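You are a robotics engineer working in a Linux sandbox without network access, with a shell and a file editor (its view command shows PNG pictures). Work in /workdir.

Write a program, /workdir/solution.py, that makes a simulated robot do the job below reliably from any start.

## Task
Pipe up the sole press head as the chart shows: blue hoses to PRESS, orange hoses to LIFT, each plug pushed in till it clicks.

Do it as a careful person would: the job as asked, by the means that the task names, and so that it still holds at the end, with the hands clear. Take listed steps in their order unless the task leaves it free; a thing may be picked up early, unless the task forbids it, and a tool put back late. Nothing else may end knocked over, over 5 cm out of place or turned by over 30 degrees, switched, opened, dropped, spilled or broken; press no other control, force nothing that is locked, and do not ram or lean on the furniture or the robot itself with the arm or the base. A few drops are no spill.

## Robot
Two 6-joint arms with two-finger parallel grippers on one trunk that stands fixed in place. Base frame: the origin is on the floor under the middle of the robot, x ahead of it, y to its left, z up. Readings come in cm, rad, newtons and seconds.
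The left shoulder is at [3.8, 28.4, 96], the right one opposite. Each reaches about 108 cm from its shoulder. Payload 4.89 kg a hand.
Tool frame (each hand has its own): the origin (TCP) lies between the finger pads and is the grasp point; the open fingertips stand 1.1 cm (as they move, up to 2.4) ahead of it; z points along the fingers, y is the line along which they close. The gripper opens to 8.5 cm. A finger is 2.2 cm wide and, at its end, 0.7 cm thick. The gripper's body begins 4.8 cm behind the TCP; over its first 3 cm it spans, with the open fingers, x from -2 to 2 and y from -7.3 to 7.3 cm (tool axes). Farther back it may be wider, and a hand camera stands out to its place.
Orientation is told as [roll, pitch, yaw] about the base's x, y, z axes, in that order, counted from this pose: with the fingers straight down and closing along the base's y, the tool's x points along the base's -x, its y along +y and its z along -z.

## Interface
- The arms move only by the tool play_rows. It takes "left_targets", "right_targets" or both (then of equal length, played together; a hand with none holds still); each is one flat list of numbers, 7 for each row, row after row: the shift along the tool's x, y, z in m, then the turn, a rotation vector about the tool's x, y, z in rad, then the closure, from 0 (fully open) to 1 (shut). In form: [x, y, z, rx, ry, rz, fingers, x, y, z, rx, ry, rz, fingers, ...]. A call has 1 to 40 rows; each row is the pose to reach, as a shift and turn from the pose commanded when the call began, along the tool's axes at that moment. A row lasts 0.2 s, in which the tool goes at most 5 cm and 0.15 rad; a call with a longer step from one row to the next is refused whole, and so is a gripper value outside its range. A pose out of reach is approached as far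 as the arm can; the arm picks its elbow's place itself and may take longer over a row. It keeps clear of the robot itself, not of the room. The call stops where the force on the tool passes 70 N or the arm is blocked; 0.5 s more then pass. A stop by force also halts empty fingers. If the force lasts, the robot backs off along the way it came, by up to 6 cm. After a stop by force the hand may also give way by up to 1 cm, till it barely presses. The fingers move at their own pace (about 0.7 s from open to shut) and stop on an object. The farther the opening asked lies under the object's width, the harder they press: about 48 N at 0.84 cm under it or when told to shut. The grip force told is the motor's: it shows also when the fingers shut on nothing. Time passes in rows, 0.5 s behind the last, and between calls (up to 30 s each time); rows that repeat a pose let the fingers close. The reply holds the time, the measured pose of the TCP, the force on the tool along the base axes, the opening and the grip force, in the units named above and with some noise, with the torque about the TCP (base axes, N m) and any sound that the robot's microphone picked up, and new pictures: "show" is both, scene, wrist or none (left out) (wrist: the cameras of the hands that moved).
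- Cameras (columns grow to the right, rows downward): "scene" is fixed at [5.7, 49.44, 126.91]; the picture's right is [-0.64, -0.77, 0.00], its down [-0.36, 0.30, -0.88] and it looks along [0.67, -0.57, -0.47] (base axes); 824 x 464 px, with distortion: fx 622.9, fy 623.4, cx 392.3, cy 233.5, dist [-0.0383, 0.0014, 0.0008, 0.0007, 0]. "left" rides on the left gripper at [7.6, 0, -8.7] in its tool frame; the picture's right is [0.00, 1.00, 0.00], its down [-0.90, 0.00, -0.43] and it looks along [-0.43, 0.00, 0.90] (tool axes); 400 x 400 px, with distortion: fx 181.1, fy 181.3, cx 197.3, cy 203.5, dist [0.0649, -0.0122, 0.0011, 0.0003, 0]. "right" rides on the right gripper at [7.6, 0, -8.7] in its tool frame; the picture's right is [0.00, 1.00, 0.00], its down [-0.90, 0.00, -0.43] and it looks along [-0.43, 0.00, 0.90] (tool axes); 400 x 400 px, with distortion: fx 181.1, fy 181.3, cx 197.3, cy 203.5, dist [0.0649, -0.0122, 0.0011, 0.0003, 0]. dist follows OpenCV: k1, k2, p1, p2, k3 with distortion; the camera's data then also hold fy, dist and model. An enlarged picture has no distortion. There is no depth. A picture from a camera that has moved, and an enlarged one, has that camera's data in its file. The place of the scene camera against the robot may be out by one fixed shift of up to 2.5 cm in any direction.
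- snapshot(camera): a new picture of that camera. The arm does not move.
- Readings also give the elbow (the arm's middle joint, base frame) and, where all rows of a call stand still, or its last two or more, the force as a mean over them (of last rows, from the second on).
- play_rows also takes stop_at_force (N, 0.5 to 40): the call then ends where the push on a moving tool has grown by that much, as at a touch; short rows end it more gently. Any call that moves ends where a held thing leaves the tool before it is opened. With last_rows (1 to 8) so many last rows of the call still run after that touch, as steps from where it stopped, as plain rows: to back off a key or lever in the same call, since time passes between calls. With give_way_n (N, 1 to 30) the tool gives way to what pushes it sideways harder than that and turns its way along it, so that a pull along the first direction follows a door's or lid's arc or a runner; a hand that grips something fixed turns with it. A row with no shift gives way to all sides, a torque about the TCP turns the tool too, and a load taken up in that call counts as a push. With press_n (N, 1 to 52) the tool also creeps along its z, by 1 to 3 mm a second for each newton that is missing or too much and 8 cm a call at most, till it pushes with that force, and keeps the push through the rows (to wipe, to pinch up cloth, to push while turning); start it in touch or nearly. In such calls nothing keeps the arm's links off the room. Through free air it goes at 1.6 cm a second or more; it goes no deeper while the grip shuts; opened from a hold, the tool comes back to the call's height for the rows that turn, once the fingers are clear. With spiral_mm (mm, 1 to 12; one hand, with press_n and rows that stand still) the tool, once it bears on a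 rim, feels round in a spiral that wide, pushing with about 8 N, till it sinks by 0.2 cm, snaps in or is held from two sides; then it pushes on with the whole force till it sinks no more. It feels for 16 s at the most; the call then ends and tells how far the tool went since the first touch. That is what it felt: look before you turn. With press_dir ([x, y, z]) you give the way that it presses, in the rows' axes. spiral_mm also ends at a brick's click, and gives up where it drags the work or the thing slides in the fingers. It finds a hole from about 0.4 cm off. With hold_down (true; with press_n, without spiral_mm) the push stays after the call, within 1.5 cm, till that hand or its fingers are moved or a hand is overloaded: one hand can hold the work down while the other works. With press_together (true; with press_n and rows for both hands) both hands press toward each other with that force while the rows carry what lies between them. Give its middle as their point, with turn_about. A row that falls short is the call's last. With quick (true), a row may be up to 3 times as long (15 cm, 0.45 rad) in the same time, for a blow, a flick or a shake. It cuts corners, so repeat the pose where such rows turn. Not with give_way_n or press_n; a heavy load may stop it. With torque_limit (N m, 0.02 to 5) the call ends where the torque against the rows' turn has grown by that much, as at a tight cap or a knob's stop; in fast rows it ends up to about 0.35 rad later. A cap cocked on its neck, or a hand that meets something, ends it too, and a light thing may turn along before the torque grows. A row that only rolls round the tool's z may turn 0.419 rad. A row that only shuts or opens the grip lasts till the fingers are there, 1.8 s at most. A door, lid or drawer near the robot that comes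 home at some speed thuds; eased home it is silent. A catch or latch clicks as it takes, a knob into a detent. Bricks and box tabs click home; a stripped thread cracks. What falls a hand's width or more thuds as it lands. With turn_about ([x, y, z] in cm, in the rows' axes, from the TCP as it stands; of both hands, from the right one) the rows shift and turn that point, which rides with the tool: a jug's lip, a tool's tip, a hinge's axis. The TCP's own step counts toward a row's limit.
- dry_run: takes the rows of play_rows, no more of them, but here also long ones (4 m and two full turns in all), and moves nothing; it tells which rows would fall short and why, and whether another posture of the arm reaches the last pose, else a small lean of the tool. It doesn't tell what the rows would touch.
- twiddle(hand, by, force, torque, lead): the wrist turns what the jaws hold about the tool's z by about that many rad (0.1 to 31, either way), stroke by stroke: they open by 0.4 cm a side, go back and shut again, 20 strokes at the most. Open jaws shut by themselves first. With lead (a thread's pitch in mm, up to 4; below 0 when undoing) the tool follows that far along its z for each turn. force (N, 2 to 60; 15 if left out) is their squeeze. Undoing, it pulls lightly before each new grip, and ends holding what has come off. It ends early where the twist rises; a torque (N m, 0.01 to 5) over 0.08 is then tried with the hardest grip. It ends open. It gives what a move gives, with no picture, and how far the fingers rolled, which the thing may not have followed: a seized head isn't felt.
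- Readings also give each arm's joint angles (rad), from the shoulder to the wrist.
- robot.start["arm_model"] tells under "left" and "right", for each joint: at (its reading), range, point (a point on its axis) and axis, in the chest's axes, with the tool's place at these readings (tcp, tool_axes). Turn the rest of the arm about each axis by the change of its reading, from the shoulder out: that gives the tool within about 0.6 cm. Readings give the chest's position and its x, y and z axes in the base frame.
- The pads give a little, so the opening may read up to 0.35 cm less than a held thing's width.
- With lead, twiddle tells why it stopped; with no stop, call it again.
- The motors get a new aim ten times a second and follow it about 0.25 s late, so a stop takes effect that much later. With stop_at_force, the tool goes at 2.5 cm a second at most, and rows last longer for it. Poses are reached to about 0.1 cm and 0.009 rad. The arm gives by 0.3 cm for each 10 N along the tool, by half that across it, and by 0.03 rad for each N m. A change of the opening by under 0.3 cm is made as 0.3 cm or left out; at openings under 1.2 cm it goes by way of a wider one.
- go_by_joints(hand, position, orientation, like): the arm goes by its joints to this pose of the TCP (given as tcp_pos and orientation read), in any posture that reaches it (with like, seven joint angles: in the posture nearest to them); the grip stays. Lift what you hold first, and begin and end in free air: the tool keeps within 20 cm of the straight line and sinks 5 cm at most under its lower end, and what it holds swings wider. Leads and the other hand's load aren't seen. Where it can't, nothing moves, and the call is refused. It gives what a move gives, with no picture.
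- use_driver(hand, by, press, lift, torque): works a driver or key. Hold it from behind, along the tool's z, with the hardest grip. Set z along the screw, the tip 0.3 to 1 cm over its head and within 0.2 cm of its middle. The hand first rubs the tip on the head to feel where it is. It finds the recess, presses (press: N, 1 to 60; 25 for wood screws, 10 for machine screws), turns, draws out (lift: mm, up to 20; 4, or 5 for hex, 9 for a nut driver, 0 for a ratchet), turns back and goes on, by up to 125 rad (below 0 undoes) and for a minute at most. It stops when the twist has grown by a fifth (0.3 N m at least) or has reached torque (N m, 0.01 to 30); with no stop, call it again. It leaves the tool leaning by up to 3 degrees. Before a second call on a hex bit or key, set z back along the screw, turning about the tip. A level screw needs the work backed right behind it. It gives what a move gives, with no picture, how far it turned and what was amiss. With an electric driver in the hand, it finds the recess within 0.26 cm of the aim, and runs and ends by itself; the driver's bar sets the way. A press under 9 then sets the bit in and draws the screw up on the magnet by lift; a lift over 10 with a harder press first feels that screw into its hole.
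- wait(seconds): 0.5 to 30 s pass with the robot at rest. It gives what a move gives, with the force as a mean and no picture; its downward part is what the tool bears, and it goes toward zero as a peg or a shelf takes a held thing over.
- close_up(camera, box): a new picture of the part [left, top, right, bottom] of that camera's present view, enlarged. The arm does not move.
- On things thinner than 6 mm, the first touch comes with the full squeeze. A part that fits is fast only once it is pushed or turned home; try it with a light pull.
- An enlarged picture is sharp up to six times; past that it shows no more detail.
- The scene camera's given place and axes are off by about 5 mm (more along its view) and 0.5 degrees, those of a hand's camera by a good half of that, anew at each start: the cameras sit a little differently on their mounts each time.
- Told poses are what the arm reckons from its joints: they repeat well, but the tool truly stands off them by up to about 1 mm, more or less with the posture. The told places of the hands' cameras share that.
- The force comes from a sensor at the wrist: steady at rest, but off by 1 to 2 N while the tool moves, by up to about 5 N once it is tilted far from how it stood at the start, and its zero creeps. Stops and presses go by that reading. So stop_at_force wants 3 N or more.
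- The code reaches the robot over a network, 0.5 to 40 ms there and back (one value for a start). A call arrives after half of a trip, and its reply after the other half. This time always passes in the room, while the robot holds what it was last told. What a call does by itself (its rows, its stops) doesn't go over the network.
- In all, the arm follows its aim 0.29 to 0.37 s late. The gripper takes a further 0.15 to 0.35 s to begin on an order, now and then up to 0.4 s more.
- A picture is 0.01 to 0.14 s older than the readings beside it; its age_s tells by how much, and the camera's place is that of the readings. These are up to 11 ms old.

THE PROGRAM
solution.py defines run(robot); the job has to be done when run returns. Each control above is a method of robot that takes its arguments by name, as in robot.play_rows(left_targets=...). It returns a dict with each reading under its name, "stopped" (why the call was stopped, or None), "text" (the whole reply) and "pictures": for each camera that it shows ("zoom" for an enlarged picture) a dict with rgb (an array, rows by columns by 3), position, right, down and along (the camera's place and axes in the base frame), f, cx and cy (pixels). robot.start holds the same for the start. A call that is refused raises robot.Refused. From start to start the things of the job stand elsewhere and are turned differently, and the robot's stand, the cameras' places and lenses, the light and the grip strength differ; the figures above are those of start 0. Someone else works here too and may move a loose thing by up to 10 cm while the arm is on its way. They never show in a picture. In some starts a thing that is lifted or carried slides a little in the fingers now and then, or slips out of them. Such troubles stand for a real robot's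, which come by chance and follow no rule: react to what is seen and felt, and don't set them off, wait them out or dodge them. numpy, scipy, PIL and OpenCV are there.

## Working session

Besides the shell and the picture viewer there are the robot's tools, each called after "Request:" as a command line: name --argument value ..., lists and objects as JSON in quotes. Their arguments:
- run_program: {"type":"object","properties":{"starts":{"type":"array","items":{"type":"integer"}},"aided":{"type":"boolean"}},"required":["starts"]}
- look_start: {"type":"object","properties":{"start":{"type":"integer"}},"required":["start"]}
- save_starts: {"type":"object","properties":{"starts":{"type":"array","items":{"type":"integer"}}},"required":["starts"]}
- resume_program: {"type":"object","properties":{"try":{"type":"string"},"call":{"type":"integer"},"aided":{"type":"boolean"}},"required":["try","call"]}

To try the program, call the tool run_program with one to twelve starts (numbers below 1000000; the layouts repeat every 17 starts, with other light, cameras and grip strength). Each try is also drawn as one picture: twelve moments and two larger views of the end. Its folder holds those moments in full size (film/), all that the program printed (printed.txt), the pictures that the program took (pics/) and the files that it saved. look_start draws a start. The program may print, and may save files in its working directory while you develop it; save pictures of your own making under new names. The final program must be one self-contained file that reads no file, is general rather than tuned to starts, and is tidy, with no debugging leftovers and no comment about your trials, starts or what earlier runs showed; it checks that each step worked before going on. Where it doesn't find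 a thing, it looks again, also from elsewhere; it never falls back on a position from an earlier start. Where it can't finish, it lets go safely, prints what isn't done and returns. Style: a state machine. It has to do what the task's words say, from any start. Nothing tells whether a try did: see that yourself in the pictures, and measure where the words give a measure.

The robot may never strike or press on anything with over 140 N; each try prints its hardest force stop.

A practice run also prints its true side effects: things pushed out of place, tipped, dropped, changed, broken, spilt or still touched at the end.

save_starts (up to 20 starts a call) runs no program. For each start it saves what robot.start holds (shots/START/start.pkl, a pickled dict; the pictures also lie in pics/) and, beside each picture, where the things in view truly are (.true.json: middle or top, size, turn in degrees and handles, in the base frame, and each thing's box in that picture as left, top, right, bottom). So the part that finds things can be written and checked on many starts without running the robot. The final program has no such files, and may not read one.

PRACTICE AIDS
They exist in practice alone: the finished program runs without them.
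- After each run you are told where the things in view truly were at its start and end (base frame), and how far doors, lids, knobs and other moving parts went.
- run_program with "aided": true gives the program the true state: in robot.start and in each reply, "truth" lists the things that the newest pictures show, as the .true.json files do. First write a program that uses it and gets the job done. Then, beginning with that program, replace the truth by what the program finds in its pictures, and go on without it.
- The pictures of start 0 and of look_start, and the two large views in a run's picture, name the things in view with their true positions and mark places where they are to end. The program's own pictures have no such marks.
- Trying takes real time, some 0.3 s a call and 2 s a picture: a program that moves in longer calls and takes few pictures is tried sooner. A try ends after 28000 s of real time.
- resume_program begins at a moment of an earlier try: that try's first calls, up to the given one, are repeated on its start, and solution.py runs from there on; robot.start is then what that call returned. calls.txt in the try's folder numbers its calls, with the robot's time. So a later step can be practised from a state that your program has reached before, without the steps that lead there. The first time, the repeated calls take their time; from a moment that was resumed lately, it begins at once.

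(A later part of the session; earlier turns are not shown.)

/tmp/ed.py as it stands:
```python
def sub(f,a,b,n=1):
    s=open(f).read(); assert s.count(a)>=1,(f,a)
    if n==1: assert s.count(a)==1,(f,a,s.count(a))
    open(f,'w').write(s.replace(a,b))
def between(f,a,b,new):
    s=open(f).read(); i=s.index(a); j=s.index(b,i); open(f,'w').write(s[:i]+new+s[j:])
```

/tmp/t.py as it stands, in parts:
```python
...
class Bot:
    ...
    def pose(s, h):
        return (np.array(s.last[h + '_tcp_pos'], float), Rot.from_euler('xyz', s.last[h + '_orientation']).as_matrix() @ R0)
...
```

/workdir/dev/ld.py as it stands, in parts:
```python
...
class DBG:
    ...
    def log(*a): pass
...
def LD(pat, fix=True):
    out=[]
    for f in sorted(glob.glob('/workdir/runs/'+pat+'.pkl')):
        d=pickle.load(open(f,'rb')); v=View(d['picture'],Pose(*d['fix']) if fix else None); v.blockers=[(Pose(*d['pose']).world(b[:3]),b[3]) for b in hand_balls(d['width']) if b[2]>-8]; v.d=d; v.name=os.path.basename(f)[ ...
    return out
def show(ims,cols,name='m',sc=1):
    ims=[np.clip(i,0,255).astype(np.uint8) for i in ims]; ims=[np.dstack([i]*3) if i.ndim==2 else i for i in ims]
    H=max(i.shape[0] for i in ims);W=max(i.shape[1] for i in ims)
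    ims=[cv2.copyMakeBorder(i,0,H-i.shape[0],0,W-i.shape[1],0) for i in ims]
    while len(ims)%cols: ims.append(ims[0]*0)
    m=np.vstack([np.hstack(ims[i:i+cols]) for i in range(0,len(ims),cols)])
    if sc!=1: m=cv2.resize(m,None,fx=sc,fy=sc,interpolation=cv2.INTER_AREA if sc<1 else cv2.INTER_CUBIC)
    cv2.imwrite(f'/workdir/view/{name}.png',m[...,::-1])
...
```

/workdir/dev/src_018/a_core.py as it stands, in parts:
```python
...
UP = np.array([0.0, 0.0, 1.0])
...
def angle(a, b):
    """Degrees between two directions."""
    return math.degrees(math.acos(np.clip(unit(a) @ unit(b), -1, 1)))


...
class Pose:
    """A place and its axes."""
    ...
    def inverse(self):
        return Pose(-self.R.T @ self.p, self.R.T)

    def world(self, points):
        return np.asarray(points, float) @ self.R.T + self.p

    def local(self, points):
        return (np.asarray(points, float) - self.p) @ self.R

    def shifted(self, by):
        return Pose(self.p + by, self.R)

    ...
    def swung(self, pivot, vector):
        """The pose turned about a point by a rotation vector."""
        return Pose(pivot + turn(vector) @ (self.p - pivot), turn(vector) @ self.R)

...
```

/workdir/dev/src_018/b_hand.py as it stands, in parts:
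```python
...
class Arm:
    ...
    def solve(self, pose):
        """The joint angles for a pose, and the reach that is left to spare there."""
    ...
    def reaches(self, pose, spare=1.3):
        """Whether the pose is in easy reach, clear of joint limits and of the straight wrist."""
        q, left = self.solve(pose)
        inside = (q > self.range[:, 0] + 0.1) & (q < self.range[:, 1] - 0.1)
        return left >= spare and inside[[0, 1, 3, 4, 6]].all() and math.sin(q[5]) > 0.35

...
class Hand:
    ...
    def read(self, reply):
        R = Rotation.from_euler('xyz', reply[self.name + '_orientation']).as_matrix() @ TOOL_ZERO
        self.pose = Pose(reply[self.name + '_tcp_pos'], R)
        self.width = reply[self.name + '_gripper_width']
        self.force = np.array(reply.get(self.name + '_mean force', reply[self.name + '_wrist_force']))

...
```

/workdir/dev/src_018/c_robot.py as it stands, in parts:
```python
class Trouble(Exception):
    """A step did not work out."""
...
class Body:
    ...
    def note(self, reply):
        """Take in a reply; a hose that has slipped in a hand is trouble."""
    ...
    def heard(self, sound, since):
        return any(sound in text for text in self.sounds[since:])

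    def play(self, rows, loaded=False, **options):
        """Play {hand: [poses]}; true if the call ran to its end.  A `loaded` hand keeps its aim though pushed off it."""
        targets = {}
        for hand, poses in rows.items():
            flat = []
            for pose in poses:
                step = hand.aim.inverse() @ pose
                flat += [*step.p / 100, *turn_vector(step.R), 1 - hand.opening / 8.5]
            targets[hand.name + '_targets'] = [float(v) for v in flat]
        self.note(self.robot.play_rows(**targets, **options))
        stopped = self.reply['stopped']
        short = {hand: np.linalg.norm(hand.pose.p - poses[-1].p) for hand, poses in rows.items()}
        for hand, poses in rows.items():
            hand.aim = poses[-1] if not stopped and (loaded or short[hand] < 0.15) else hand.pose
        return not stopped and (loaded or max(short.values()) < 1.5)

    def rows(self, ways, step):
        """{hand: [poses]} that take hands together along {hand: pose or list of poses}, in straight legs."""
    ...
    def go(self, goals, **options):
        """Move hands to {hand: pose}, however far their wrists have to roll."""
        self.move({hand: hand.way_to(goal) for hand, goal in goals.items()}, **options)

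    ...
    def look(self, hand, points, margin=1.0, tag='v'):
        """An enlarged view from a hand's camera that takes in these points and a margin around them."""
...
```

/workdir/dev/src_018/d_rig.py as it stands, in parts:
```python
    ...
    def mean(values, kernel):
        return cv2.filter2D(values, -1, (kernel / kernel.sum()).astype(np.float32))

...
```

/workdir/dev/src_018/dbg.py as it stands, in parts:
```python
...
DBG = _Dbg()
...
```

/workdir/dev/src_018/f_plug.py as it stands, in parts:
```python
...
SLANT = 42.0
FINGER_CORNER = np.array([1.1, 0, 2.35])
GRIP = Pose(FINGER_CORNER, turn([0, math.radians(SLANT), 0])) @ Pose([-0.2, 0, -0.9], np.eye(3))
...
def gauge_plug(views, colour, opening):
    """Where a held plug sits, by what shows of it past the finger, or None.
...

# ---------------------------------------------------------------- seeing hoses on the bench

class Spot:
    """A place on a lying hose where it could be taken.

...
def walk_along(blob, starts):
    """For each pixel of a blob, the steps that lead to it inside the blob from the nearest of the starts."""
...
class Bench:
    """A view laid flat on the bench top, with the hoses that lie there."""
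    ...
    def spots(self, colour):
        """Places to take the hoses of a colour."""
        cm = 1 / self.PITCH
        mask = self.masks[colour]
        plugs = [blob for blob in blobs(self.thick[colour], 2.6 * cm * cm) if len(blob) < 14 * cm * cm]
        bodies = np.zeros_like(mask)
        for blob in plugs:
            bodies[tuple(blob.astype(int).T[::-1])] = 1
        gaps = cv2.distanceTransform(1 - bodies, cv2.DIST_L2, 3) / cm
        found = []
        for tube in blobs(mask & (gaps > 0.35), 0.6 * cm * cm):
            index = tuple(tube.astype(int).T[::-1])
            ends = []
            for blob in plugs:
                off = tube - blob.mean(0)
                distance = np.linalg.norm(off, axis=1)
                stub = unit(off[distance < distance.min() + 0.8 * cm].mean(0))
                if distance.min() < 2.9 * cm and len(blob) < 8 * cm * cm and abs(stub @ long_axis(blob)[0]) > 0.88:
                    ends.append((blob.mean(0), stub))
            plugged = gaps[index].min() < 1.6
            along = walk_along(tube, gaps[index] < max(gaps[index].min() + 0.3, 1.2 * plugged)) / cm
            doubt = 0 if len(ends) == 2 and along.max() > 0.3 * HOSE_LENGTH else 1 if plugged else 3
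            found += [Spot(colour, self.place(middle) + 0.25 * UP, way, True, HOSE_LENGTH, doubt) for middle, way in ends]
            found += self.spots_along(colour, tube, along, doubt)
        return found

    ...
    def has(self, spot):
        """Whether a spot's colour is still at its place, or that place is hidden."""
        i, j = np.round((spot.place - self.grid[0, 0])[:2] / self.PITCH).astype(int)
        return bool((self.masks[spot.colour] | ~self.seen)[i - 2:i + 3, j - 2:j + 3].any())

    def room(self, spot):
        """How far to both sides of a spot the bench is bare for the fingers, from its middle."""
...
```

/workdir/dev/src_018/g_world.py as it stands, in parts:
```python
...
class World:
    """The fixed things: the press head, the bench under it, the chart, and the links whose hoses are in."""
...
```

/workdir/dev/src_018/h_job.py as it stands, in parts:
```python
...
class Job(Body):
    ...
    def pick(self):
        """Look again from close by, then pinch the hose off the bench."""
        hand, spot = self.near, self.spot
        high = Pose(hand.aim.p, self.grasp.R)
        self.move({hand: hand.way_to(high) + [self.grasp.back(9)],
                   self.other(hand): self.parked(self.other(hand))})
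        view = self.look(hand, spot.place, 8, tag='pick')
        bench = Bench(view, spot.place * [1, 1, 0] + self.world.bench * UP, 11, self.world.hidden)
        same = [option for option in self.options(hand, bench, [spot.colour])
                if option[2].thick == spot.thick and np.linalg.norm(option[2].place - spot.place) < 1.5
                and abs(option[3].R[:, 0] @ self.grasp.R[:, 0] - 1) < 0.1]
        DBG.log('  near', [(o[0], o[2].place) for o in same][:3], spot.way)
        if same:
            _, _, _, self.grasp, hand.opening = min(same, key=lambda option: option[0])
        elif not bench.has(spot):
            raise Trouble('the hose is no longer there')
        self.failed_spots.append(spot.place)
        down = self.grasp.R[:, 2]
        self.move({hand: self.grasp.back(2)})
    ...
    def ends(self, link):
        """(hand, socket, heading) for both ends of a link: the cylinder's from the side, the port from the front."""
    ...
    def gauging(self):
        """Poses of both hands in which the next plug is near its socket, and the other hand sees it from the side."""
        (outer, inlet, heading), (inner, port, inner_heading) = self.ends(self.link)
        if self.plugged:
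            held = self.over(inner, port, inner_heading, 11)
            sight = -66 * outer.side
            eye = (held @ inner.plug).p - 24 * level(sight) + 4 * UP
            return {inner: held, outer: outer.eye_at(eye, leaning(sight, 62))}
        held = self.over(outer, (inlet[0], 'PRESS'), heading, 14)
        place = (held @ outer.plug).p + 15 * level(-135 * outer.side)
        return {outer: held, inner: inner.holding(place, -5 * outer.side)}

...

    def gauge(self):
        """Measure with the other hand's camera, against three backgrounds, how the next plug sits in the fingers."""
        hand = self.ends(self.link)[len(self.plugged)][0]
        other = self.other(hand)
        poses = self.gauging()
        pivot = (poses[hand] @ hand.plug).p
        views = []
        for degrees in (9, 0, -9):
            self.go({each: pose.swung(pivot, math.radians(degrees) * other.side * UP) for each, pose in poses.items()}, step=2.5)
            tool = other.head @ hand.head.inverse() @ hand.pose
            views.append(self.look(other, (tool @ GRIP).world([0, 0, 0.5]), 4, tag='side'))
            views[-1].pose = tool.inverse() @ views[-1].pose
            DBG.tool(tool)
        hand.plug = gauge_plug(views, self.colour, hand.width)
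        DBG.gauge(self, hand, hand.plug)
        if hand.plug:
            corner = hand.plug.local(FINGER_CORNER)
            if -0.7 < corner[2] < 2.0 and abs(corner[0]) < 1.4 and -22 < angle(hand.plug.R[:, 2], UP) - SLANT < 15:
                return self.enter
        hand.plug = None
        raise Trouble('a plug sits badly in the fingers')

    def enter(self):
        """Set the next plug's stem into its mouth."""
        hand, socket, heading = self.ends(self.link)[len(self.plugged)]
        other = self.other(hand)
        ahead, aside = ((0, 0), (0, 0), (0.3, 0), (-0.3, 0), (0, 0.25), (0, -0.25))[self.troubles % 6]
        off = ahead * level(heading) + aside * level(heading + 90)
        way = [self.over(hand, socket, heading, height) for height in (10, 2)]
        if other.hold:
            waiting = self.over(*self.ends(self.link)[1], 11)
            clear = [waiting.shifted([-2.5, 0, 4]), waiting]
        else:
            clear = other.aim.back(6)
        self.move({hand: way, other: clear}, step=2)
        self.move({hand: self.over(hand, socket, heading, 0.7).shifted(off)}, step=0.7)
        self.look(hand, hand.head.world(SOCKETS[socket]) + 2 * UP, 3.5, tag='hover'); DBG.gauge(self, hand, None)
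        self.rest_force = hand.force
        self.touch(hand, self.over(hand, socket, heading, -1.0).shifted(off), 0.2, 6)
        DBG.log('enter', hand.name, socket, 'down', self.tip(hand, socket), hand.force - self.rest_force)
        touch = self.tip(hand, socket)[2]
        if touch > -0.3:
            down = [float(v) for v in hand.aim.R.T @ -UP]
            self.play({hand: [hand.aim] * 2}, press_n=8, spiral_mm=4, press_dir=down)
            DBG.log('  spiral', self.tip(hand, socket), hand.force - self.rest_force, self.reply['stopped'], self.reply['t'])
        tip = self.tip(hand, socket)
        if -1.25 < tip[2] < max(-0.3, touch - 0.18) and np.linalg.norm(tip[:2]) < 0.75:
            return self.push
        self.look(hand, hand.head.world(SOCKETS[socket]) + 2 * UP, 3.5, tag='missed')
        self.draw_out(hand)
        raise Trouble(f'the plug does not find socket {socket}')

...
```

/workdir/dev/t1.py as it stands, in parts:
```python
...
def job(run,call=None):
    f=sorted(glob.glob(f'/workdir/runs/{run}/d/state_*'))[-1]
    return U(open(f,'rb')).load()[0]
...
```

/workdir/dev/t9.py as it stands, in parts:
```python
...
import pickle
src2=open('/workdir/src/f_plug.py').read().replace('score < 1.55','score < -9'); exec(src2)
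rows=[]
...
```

View /workdir/view/m1.png

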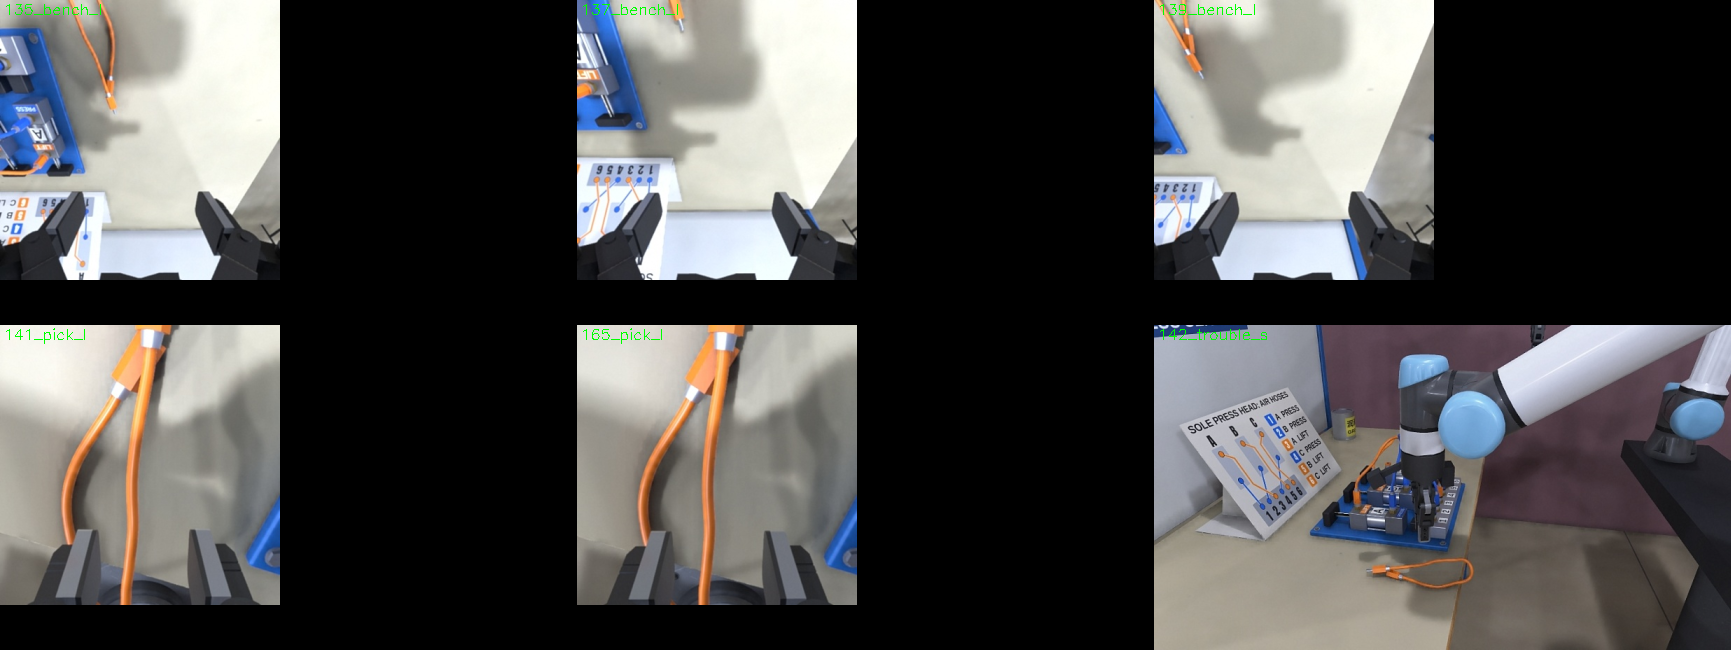

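View /workdir/view/m.png

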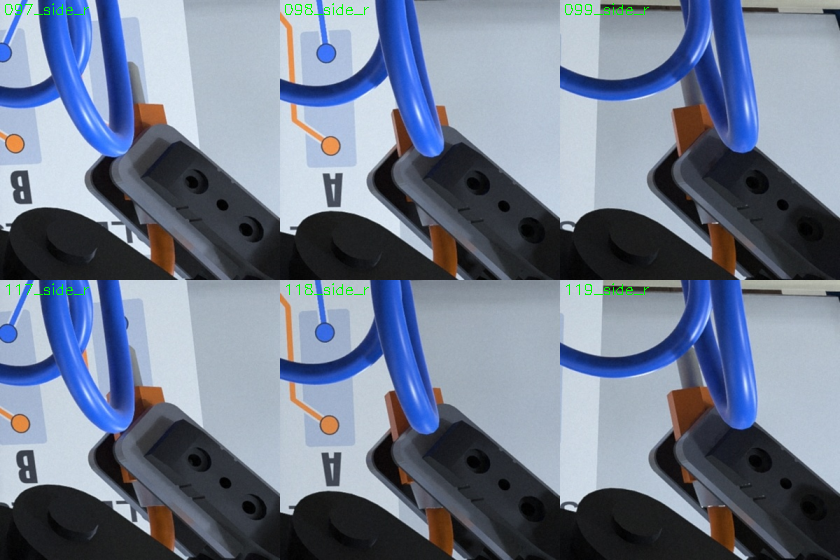

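```bash
cd /workdir && cat dev/ld.py dev/t1.py dev/t3.py | head -150; python3 - <<'E'
import glob,re,collections
d=collections.defaultdict(list)
for f in sorted(glob.glob('/workdir/runs/01[78]_*/log.txt')):
    link=None;n=0
    for l in open(f):
        m=re.search(r' link \((.*)\)',l)
        if m: link=m.group(1); n=0
        if 'heard snap' in l: n+=1
        m=re.search(r'gauge .* score ([\d.-]+) ',l)
        if m: d[link,n].append(float(m.group(1)))
for k in sorted(d): print(k,' '.join(f'{x:.1f}' for x in sorted(d[k])))
E
```

```text
import glob, pickle, sys, time, os
sys.path.insert(0,'/workdir/dev')
src=''.join(open(f).read() for f in sorted(glob.glob('/workdir/src/[a-z]_*.py')))
HANDS=('left','right')
class DBG:
    raw=None
    @staticmethod
    def log(*a): pass
exec(compile(src,'src','exec'))
np.set_printoptions(precision=2,suppress=True,linewidth=200)
def LD(pat, fix=True):
    out=[]
    for f in sorted(glob.glob('/workdir/runs/'+pat+'.pkl')):
        d=pickle.load(open(f,'rb')); v=View(d['picture'],Pose(*d['fix']) if fix else None); v.blockers=[(Pose(*d['pose']).world(b[:3]),b[3]) for b in hand_balls(d['width']) if b[2]>-8]; v.d=d; v.name=os.path.basename(f)[:-4]; v.hand=d['hand']; out.append(v)
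    return out
def show(ims,cols,name='m',sc=1):
    ims=[np.clip(i,0,255).astype(np.uint8) for i in ims]; ims=[np.dstack([i]*3) if i.ndim==2 else i for i in ims]
    H=max(i.shape[0] for i in ims);W=max(i.shape[1] for i in ims)
    ims=[cv2.copyMakeBorder(i,0,H-i.shape[0],0,W-i.shape[1],0) for i in ims]
    while len(ims)%cols: ims.append(ims[0]*0)
    m=np.vstack([np.hstack(ims[i:i+cols]) for i in range(0,len(ims),cols)])
    if sc!=1: m=cv2.resize(m,None,fx=sc,fy=sc,interpolation=cv2.INTER_AREA if sc<1 else cv2.INTER_CUBIC)
    cv2.imwrite(f'/workdir/view/{name}.png',m[...,::-1])
PLUG_CORNERS = np.array([[.78 * math.cos(k * math.pi / 6), .78 * math.sin(k * math.pi / 6), z] for z in (-1.3, 1.3) for k in range(12)])
def draw(v,plug,im=None,col=(0,255,0)):
    im=np.ascontiguousarray(np.clip(v.rgb,0,255).astype(np.uint8)) if im is None else im
    c=v.project(plug.world(PLUG_CORNERS)); h=cv2.convexHull((c*16).astype(np.int32))
    cv2.polylines(im,[h],True,col,1,cv2.LINE_AA,4)
    t=v.project(plug.world(TIP)); cv2.circle(im,tuple((t*16).astype(int)),32,col,1,cv2.LINE_AA,4)
    return im
from ld import *
W=lambda p:World(Pose(p,np.eye(3)))
import pickle
class U(pickle.Unpickler):
    def persistent_load(self,k): return None if k=='robot' else globals()[k]
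def job(run,call=None):
    f=sorted(glob.glob(f'/workdir/runs/{run}/d/state_*'))[-1]
    return U(open(f,'rb')).load()[0]
if __name__=='__main__':
  j=job('014_start2'); ims=[]
  for v in LD('014_start2/d/0[1357]?_bench*')[:8]+LD('014_start2/d/1[79][59]_bench*')+LD('014_start2/d/133_bench*'):
    s=1 if v.hand=='left' else -1
    t=time.time(); b=Bench(v,j.world.at(11,s*34,0),25,j.world.hidden); sp=[x for c in ('blue','orange') for x in b.spots(c)]
    im=np.ascontiguousarray((b.rgb*(0.5+0.5*b.seen[...,None])).astype(np.uint8))
    for x in sp:
        p=((x.place-b.grid[0,0])[1::-1]*10); cv2.circle(im,tuple(p.astype(int)),7 if x.thick else 3,[(0,255,0),(255,255,0),0,(255,0,0)][x.doubt],2); cv2.line(im,tuple(p.astype(int)),tuple((p+x.way[1::-1]*12).astype(int)),(0,0,0),1)
    ims.append(im); print(v.name,len(sp),time.time()-t)
  show(ims,4,sc=0.75)
from t1 import *
j=job('015_start2')
LINKS=[(1,('A','PRESS')),(2,('B','PRESS')),(3,('A','LIFT')),(4,('C','PRESS')),(5,('B','LIFT')),(6,('C','LIFT'))]
for h in j.hands: h.hold='upright'
for hx in (68.5,73.5):
  for hy in (-10,-5,0,5,10):
    H=Pose([hx,hy,80.1],np.eye(3)); j.world=World(H); print('--',hx,hy)
    for h in j.hands: h.head=H; h.plug=GRIP; h.opening=0
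    for link in LINKS:
        j.link=link
        for pl in ([],[1]):
            j.plugged=pl
            g=j.gauging(); hand=j.ends(link)[len(pl)][0]; piv=(g[hand]@GRIP).p
            for h,p in g.items():
                for dg in (-9,9):
                    q=p.swung(piv,np.radians(dg)*UP)
                    if not h.arm.reaches(q): print('gauge',link,pl,h.name,dg,h.arm.solve(q))
        for h,so,he in j.ends(link):
            sp=[h.arm.solve(j.over(h,so,he,ht))[1] for ht in (-1.4,10)]
            if abs(he) not in (10,90) or min(sp)<3 or not h.arm.reaches(j.over(h,so,he,10)): print('seat',link,h.name,he,np.array(sp))
    j.world.links=set(LINKS)
    for j.near in j.hands:
        j.station=j.choose_station(); print('station',j.near.name,H.local(j.station))
        for hand in j.hands:
            heading=j.near.side*(-20 if hand is j.near else 36); hand.opening=4.5
            for aside, height in ((-9, 20), (9, 20), (0, 29), (0, 12)):
                eye = j.station - 27 * level(heading) + aside * level(heading + 90) * j.near.side + height * UP
                p=hand.eye_at(eye, leaning(heading, 42))
                if not hand.arm.reaches(p) or j.world.hose_gap(p,4.5)<1: print('sight',hand.name,j.near.name,aside,height,hand.arm.solve(p),j.world.hose_gap(p,4.5))
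            o=[]
            for d in ([0,0,0],[0,0,-3],[0,0,7],[0,-3*j.near.side,0],[3,-3*j.near.side,0],[3,3*j.near.side,0]):
              g=j.grip_on(hand,Pose(j.station+d,TOOL_ZERO),heading)
              o.append('none' if not g else '%d/%.1f'%(angle((g@GRIP).R[:,0],-level(heading)),min(j.world.hose_gap(p,4.5) for p in (g,g.back(6)))))
            if hand is not j.near or any(x[0]!='0' for x in o): print('  grip',hand.name,o, 'hang',[(round(angle(j.hanging(hand,d).R[:,2],-UP)),round(hand.arm.solve(j.hanging(hand,d))[1],1)) for d in (27,)])
('1 (A PRESS)', 0) 1.3 2.1 2.2 2.3 2.3 2.4 2.6 2.6 2.6 2.6 2.6 2.7 2.7 2.7 2.8 2.9 3.0 3.0 3.1 3.1 3.2 3.2 3.4 3.7
('1 (A PRESS)', 1) 1.2 1.4 1.6 1.7 1.8 1.8 1.8 1.9 1.9 1.9 2.0 2.0 2.1 2.1 2.2 2.2 2.2 2.2 2.3 2.3 2.4 2.4 2.6 2.6
('2 (B PRESS)', 0) 0.9 1.8 2.0 2.1 2.1 2.1 2.1 2.2 2.2 2.3 2.3 2.4 2.4 2.5 2.6 2.6 2.7 2.7 2.8 2.9 2.9 2.9 3.1 3.2
('2 (B PRESS)', 1) 1.4 1.5 1.6 1.9 2.0 2.0 2.1 2.2 2.2 2.2 2.4 2.4 2.4 2.4 2.4 2.4 2.4 2.5 2.6 2.6 2.6 2.6 2.6 2.8
('3 (A LIFT)', 0) 0.3 0.3 0.7 0.8 1.2 1.3 1.8 1.8 2.1 2.1 2.3 2.4 2.4 2.4 2.4 2.5 2.6 2.7 2.7 2.8 2.8 2.9 3.0 3.2 3.5
('3 (A LIFT)', 1) 1.4 1.5 1.7 1.7 1.8 1.8 1.9 2.0 2.0 2.0 2.1 2.1 2.2 2.2 2.3 2.4 2.4 2.4 2.4 2.4 2.4 2.5 2.7
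('4 (C PRESS)', 0) 1.9 2.2 2.2 2.4 2.6 2.6 2.6 2.7 2.7 2.7 2.7 2.8 2.8 2.9 2.9 2.9 3.0 3.1 3.3 3.4 3.5 3.6 4.4
('4 (C PRESS)', 1) 1.5 1.7 1.7 1.8 1.8 1.9 1.9 1.9 2.0 2.0 2.0 2.0 2.1 2.1 2.2 2.2 2.3 2.4 2.4 2.4 2.4 2.5 2.8
('5 (B LIFT)', 0) 2.2 2.2 2.3 2.4 2.4 2.4 2.5 2.5 2.5 2.7 2.7 2.8 2.8 2.8 2.8 2.9 3.0 3.0 3.1 3.2 3.3 3.4 3.8
('5 (B LIFT)', 1) 1.5 1.6 1.8 1.8 1.8 1.9 1.9 2.0 2.0 2.0 2.0 2.0 2.1 2.1 2.1 2.1 2.2 2.2 2.2 2.3 2.4 2.4 2.7
('6 (C LIFT)', 0) 1.6 2.1 2.2 2.2 2.4 2.5 2.5 2.5 2.5 2.5 2.6 2.7 2.9 2.9 2.9 2.9 3.1 3.1 3.2 3.2 3.3 3.3 4.3
('6 (C LIFT)', 1) 1.2 1.3 1.4 1.5 1.5 1.6 1.6 1.8 1.8 1.8 1.8 1.9 1.9 1.9 1.9 2.0 2.1 2.1 2.2 2.2 2.4 2.6 2.9
```

```bash
cd /workdir/dev && cat > t16.py <<'E'
from t1 import *
j=job('018_start124')
LINKS=[(1,('A','PRESS')),(2,('B','PRESS')),(3,('A','LIFT')),(4,('C','PRESS')),(5,('B','LIFT')),(6,('C','LIFT'))]
for h in j.hands: h.hold='upright'
for lift in (0,4,7,11):
  worst={}
  for hx in (68.5,73.5):
   for hy in (-10,-5,0,5,10):
    H=Pose([hx,hy,80.1],np.eye(3)); j.world=World(H)
    for h in j.hands: h.head=H; h.plug=GRIP; h.opening=0
    for link in LINKS:
        j.link=link
        for pl in ([],[1]):
            j.plugged=pl
            g=j.gauging(); hand=j.ends(link)[len(pl)][0]; piv=(g[hand]@GRIP).p
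            for h,p in g.items():
                for dg in (-9,9):
                    q=p.swung(piv,np.radians(dg)*UP).shifted(lift*UP)
                    s=h.arm.solve(q)[1]; k=(len(pl),h is hand)
                    worst[k]=min(worst.get(k,(99,)),(round(s,1),h.arm.reaches(q)))
  print(lift,worst)
j.plugged=[]; j.link=LINKS[2]; g=j.gauging()
for h,p in g.items(): print(h.name, H.local((p@h.mount).p), H.local((p@GRIP).p))
E
python3 t16.py
cat > t17.py <<'E'
from t1 import *
j=job('018_start122')
for v in LD('018_start122/d/1[46][15]_pick*'):
    place=np.array([72.69,25.47,74.2])
    b=Bench(v,place*[1,1,0]+j.world.bench*UP,11,j.world.hidden)
    print(v.name,[(s.place,s.way,round(b.room(s),1),s.length,s.doubt) for s in b.spots('orange')])
    show([b.rgb*(0.5+0.5*b.seen[...,None]),b.masks['orange']*255,b.thick['orange']*255],3,sc=2)
E
python3 t17.py
```

```text
0 {(0, True): (np.float64(3.2), True), (0, False): (np.float64(13.4), True), (1, True): (np.float64(9.7), True), (1, False): (np.float64(25.9), True)}
4 {(0, True): (np.float64(2.0), True), (0, False): (np.float64(12.2), True), (1, True): (np.float64(8.9), True), (1, False): (np.float64(25.1), True)}
7 {(0, True): (np.float64(1.1), np.False_), (0, False): (np.float64(11.3), True), (1, True): (np.float64(8.2), True), (1, False): (np.float64(24.3), True)}
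11 {(0, True): (np.float64(-0.4), np.False_), (0, False): (np.float64(9.8), True), (1, True): (np.float64(7.1), True), (1, False): (np.float64(23.1), True)}
left [ 9.11 24.38 21.08] [ 9.  12.  18.3]
right [-13.96   2.49  21.13] [-1.61  1.39 18.3 ]
141_pick_l []
165_pick_l [(array([77.6 , 27.57, 74.6 ]), array([-0.9 , -0.44,  0.  ]), np.float64(1.2), 33.0, 1), (array([72.89, 26.19, 74.2 ]), array([-0.97, -0.24,  0.  ]), np.float64(1.9), np.float64(28.5), 1), (array([71.44, 25.79, 74.2 ]), array([-0.95, -0.31,  0.  ]), np.float64(2.8), np.float64(27.0), 1), (array([69.89, 25.21, 74.2 ]), array([-0.93, -0.37,  0.  ]), np.float64(3.4), np.float64(25.5), 1), (array([68.39, 24.66, 74.2 ]), array([-0.96, -0.29,  0.  ]), 3.5, np.float64(24.0), 1), (array([66.89, 24.27, 74.2 ]), array([-0.97, -0.26,  0.  ]), 3.5, np.float64(22.5), 1), (array([65.39, 23.9 , 74.2 ]), array([-0.97, -0.23,  0.  ]), 3.5, np.float64(21.0), 1), (array([73.  , 28.89, 74.2 ]), array([-0.97,  0.24,  0.  ]), np.float64(1.9), np.float64(28.5), 1), (array([71.55, 29.18, 74.2 ]), array([-0.99,  0.1 ,  0.  ]), np.float64(2.6), np.float64(27.0), 1), (array([69.98, 29.18, 74.2 ]), array([-1.  , -0.09,  0.  ]), np.float64(3.1), np.float64(25.5), 1), (array([68.5 , 28.87, 74.2 ]), array([-0.95, -0.31,  0.  ]), 3.5, np.float64(24.0), 1), (array([77.6 , 27.57, 74.6 ]), array([1.  , 0.08, 0.  ]), 3.5, 33.0, 1)]
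```

View /workdir/view/m.png

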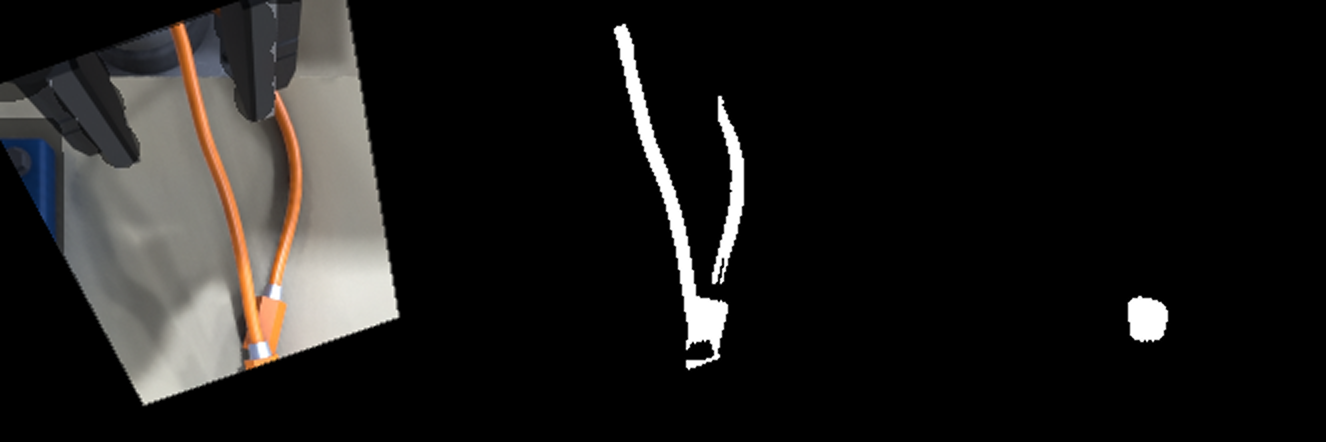

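```bash
cd /workdir && awk '$2 ~ /^#(6[6-9]|7[0-9]|9[2-9]|10[0-4])$/' runs/018_start121/log.txt | grep -vE "push" | cut -c1-200; ls runs/018_start121/d | grep -E '^0(6[6-9]|7[0-2]|9[2-8]).*jpg' | tr '\n' ' '
```

```text
 667 #66   gauge right 1.52 None score None true ([-0.04 0.05 0.19] 5 4.96)
 667 #66   drop [-3.75 7.49 30.71]
 667 #66 == pass_over call 208 t 382.40
 690 #67 == take call 212 t 390.60
 711 #69   candidate [-13.01 3.09 1.11] [0.50 -0.27 -0.82] 0.75 0.24
 713 #69   candidate [-8.60 3.14 -4.90] [0.56 -0.14 -0.81] 0.07 0.11
 714 #69   candidate [-14.35 4.77 3.66] [0.59 -0.13 -0.80] 0.20 0.09
 716 #69   candidate [-11.42 6.84 0.48] [0.55 -0.09 -0.83] 0.13 0.02
 718 #69   candidate [-9.49 6.60 -2.13] [0.59 -0.21 -0.78] -0.26 0.14
 719 #69   candidate [-1.46 10.83 -8.31] [-0.53 -0.78 -0.32] 0.51 0.16
 721 #69   candidate [-9.42 8.05 0.67] [0.69 0.19 -0.70] -0.90 0.27
 722 #69   candidate [1.13 0.87 0.01] [-0.06 -0.12 -0.99] 7.13 0.02
 747 #70   pre [-0.14 -0.11 -0.02] [-0.05 -0.12 -0.99] 5.49 0.32 tilt 41.68 aside 0.12
 751 #71   pre [-0.13 -0.11 -0.02] [-0.06 -0.12 -0.99] 5.53 0.30 tilt 41.68 aside 0.12
 756 #72   pre [-0.13 -0.11 -0.02] [-0.06 -0.12 -0.99] 5.54 0.30 tilt 41.68 aside 0.12
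 758 #72 TROUBLE the hanging plug does not keep still 0 ((left None False 4.51) (right upright True 1.41)) 424.40
 760 #73 == sort_out call 225 t 424.40
 768 #73 == hang call 227 t 429.00
 770 #73 == take call 228 t 430.30
 786 #75   candidate [-13.09 3.29 1.29] [0.53 -0.25 -0.81] 0.63 0.21
 787 #75   candidate [-14.29 4.78 3.53] [0.59 -0.14 -0.80] 0.25 0.09
 788 #75   candidate [1.45 0.23 -0.50] [-0.08 -0.11 -0.99] 6.89 0.04
 799 #76   pre [0.02 -0.03 0.00] [-0.08 -0.11 -0.99] 6.72 0.06 tilt 40.36 aside 0.28
 808 #78   gauge left 1.52 None score None true ([0.02 -0.02 0.09] 8 7.42)
 808 #78   drop [-5.19 -6.18 27.50]
 808 #78 == carry call 239 t 449.30
 808 #78 link (1 (A PRESS))
 824 #78 == gauge call 240 t 454.80
1002 #92 pick blue left 12.00 [66.29 20.48 74.79] True 33.00 [0.00 -0.00 -1.00]
1002 #92 == pick call 291 t 535.10
1013 #93   near ((12.00 [66.41 20.87 74.79]) (14.31 [66.41 20.87 74.79]) (16.32 [66.41 20.87 74.79])) [0.36 0.93 0.00]
1019 #93   touch 0.08 True [-0.30 -0.80 1.50]
1021 #93   width 1.60 [-0.72 -0.78 0.34]
1033 #93 == hang call 300 t 558.90
1050 #93 == take call 301 t 565.00
1081 #95   candidate [-0.05 -0.79 -0.61] [-0.07 0.04 -1.00] 6.12 0.14
1092 #96   pre [0.10 0.06 -0.16] [-0.09 0.04 -1.00] 6.02 0.21 tilt 40.31 aside 0.14
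1096 #97   pre [0.10 0.06 -0.16] [-0.09 0.04 -1.00] 6.02 0.21 tilt 40.31 aside 0.14
1100 #98   pre [0.10 0.06 -0.16] [-0.09 0.04 -1.00] 6.02 0.21 tilt 40.31 aside 0.14
1102 #98 TROUBLE the hanging plug does not keep still 0 ((left flat False 1.60) (right None False 4.51)) 592.10
1103 #99 == sort_out call 315 t 592.10
1118 #99 == hang call 318 t 603.40
1121 #99 == take call 319 t 604.70
1139 #101   candidate [-0.29 -0.99 -0.64] [-0.09 0.04 -1.00] 6.45 0.04
1151 #102   pre [0.01 0.02 0.01] [-0.10 0.02 -0.99] 6.73 0.06 tilt 39.49 aside 0.22
1159 #104   gauge right 1.57 None score None true ([-0.02 0.03 -0.02] 6 6.12)
1159 #104   drop [-3.73 6.67 31.08]
1159 #104 == pass_over call 331 t 630.10
066_held_r.jpg 067_pass_s.jpg 068_hang_l.jpg 069_hang_l.jpg 070_pre_l.jpg 071_pre_l.jpg 072_pre_l.jpg 092_bench_r.jpg 093_pick_l.jpg 094_hang_r.jpg 095_hang_r.jpg 096_pre_r.jpg 097_pre_r.jpg 098_pre_r.jpg 
```

```bash
cd /workdir && cat /tmp/ed.py; cat dev/build.sh; cat > /tmp/e.py <<'E'
exec(open('/tmp/ed.py').read())
sub('f_plug.py','''            along = walk_along(tube, gaps[index] < max(gaps[index].min() + 0.3, 1.2 * plugged)) / cm
''','''            inward = gaps[index] if plugs else -np.linalg.norm(tube - tube.mean(0), axis=1) / cm
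            along = walk_along(tube, inward < (max(inward.min() + 0.3, 1.2) if plugged else inward.min() + 0.3)) / cm
''',1)
sub('f_plug.py','''        return bool((self.masks[spot.colour] | ~self.seen)[i - 2:i + 3, j - 2:j + 3].any())''',
'''        return bool((self.masks[spot.colour] | ~self.seen)[i - 5:i + 6, j - 5:j + 6].any())''',1)
sub('h_job.py','''np.linalg.norm(option[2].place - spot.place) < 1.5
''','''np.linalg.norm(option[2].place - spot.place) < (1.5 if spot.thick else 2.5)
''',1)
sub('h_job.py',"heading, 14)\n        place","heading, 17)\n        place",1)
between('h_job.py','    def gauge(self):','    def enter(self):','''    def side_views(self, hand, poses):
        """The other hand's views of a held plug against three backgrounds, in the tool frame of the hand that holds it."""
        other = self.other(hand)
        pivot = (poses[hand] @ hand.plug).p
        views = []
        for degrees in (9, 0, -9):
            self.go({each: pose.swung(pivot, math.radians(degrees) * other.side * UP) for each, pose in poses.items()}, step=2.5)
            tool = other.head @ hand.head.inverse() @ hand.pose
            views.append(self.look(other, (tool @ GRIP).world([0, 0, 0.5]), 4, tag='side'))
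            views[-1].pose = tool.inverse() @ views[-1].pose
            DBG.tool(tool)
        return views

    def gauge(self):
        """Measure how the next plug sits in the fingers; from higher up, if it doesn't show."""
        hand = self.ends(self.link)[len(self.plugged)][0]
        for shift in ([0, 0, 0], [-3, 0, 4]):
            poses = {each: pose.shifted(shift) for each, pose in self.gauging().items()}
            plug = gauge_plug(self.side_views(hand, poses), self.colour, hand.width)
            DBG.gauge(self, hand, plug)
            if plug:
                break
        hand.plug = plug if plug and sits_well(plug) else None
        if not hand.plug:
            raise Trouble('a plug sits badly in the fingers')
        return self.enter

''')
sub('f_plug.py','''

# ---------------------------------------------------------------- seeing hoses on the bench
''','''

def sits_well(plug):
    """Whether a plug with this pose in the tool frame is held fast and stands out far enough to be plugged in."""
    corner = plug.local(FINGER_CORNER)
    return -0.7 < corner[2] < 2.0 and abs(corner[0]) < 1.4 and -22 < angle(plug.R[:, 2], UP) - SLANT < 15


# ---------------------------------------------------------------- seeing hoses on the bench
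''',1)
sub('c_robot.py','''        targets = {}
        for hand, poses in rows.items():
            flat = []''','''        DBG.inject(self, rows, loaded, options)
        targets = {}
        for hand, poses in rows.items():
            flat = []''',1)
E
cd src && python3 /tmp/e.py; cat >> dbg.py <<'E'
import random as _rnd
_INJECT = 0.0
def _inject(body, rows, loaded, options):
    if not _INJECT or loaded or getattr(DBG, 'busy', False) or 'press_n' in options: return
    if not hasattr(DBG, 'rng'): DBG.rng = _rnd.Random(int(np.asarray(body.robot.start['pictures']['scene']['rgb'], int).sum()) + 1); DBG.count = 0
    holders = [h for h in rows if h.hold]
    n = len(next(iter(rows.values())))
    if not holders or DBG.count >= 5 or DBG.rng.random() > _INJECT * n ** 0.5: return
    DBG.count += 1; DBG.busy = True
    try:
        hand = DBG.rng.choice(holders); k = DBG.rng.randint(1, n)
        if not body.play({h: p[:k] for h, p in rows.items()}, **options): return
        import inspect as _i
        DBG.log('INJECT', hand.name, hand.hold, [f.function for f in _i.stack()[2:6]], k, n, hand.pose.p)
        for c in (0.6, 1.0):
            r = body.robot.play_rows(**{hand.name + '_targets': [0, 0, 0, 0, 0, 0, c]})
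            DBG.heard(r)
        body.note(r)
        DBG.log('  still holds', hand.width)
    finally:
        DBG.busy = False
DBG.inject = _inject
E
cd .. && dev/build.sh && python3 dev/check.py; cd dev; python3 t17.py
```

```text
def sub(f,a,b,n=1):
    s=open(f).read(); assert s.count(a)>=1,(f,a)
    if n==1: assert s.count(a)==1,(f,a,s.count(a))
    open(f,'w').write(s.replace(a,b))
def between(f,a,b,new):
    s=open(f).read(); i=s.index(a); j=s.index(b,i); open(f,'w').write(s[:i]+new+s[j:])
#!/bin/bash
# build.sh [run call [state]]
cd /workdir/src; cat a_core.py dbg.py [b-z]_*.py > ../solution.py
if [ -n "$1" ]; then python3 - "$@" <<'P'
import sys,glob,base64,zlib
f=sorted(glob.glob(f'/workdir/runs/{sys.argv[1]}/d/state_{int(sys.argv[2]):04d}_*.pkl'))[-1]; print(f)
s=open('/workdir/solution.py').read()
s=s.replace("_RESUME = ''","_RESUME = %r"%base64.b64encode(zlib.compress(open(f,'rb').read())).decode())
if len(sys.argv)>3: s=s.replace("_STATE = ''","_STATE = %r"%sys.argv[3])
open('/workdir/solution.py','w').write(s)
P
fi
python3 -m py_compile ../solution.py; rm -rf ../__pycache__
141_pick_l [(array([76.2 , 26.64, 74.2 ]), array([-0.99, -0.17,  0.  ]), np.float64(0.8), np.float64(28.5), 3), (array([74.7 , 26.43, 74.2 ]), array([-1.  , -0.09,  0.  ]), np.float64(1.4), np.float64(27.0), 3), (array([73.19, 26.23, 74.2 ]), array([-0.97, -0.22,  0.  ]), np.float64(1.8), np.float64(25.5), 3), (array([71.69, 25.85, 74.2 ]), array([-0.95, -0.31,  0.  ]), np.float64(2.6), np.float64(24.0), 3), (array([70.19, 25.3 , 74.2 ]), array([-0.93, -0.36,  0.  ]), np.float64(3.4), np.float64(22.5), 3), (array([68.7 , 24.74, 74.2 ]), array([-0.95, -0.32,  0.  ]), 3.5, np.float64(21.0), 3), (array([67.2 , 24.32, 74.2 ]), array([-0.97, -0.25,  0.  ]), 3.5, np.float64(19.5), 3), (array([65.7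 , 23.95, 74.2 ]), array([-0.97, -0.24,  0.  ]), 3.5, np.float64(18.0), 3), (array([64.19, 23.63, 74.2 ]), array([-0.97, -0.24,  0.  ]), 3.5, np.float64(16.5), 3), (array([73.1, 28.9, 74.2]), array([-0.96,  0.29,  0.  ]), np.float64(1.9), np.float64(28.5), 3), (array([71.54, 29.17, 74.2 ]), array([-0.99,  0.11,  0.  ]), np.float64(2.6), np.float64(27.0), 3), (array([69.99, 29.21, 74.2 ]), array([-1.  , -0.09,  0.  ]), np.float64(3.1), np.float64(25.5), 3), (array([68.5 , 28.89, 74.2 ]), array([-0.95, -0.32,  0.  ]), 3.5, np.float64(24.0), 3)]
165_pick_l [(array([77.6 , 27.57, 74.6 ]), array([-0.9 , -0.44,  0.  ]), np.float64(1.2), 33.0, 1), (array([72.89, 26.19, 74.2 ]), array([-0.97, -0.24,  0.  ]), np.float64(1.9), np.float64(28.5), 1), (array([71.44, 25.79, 74.2 ]), array([-0.95, -0.31,  0.  ]), np.float64(2.8), np.float64(27.0), 1), (array([69.89, 25.21, 74.2 ]), array([-0.93, -0.37,  0.  ]), np.float64(3.4), np.float64(25.5), 1), (array([68.39, 24.66, 74.2 ]), array([-0.96, -0.29,  0.  ]), 3.5, np.float64(24.0), 1), (array([66.89, 24.27, 74.2 ]), array([-0.97, -0.26,  0.  ]), 3.5, np.float64(22.5), 1), (array([65.39, 23.9 , 74.2 ]), array([-0.97, -0.23,  0.  ]), 3.5, np.float64(21.0), 1), (array([73.  , 28.89, 74.2 ]), array([-0.97,  0.24,  0.  ]), np.float64(1.9), np.float64(28.5), 1), (array([71.55, 29.18, 74.2 ]), array([-0.99,  0.1 ,  0.  ]), np.float64(2.6), np.float64(27.0), 1), (array([69.98, 29.18, 74.2 ]), array([-1.  , -0.09,  0.  ]), np.float64(3.1), np.float64(25.5), 1), (array([68.5 , 28.87, 74.2 ]), array([-0.95, -0.31,  0.  ]), 3.5, np.float64(24.0), 1), (array([77.6 , 27.57, 74.6 ]), array([1.  , 0.08, 0.  ]), 3.5, 33.0, 1)]
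```

```bash
cd /workdir && dev/build.sh && sed -i 's/^_INJECT = 0.0/_INJECT = 0.02/' solution.py && rm -rf dev/src_019; cp -r src dev/src_019
```

```text
(no output)
```

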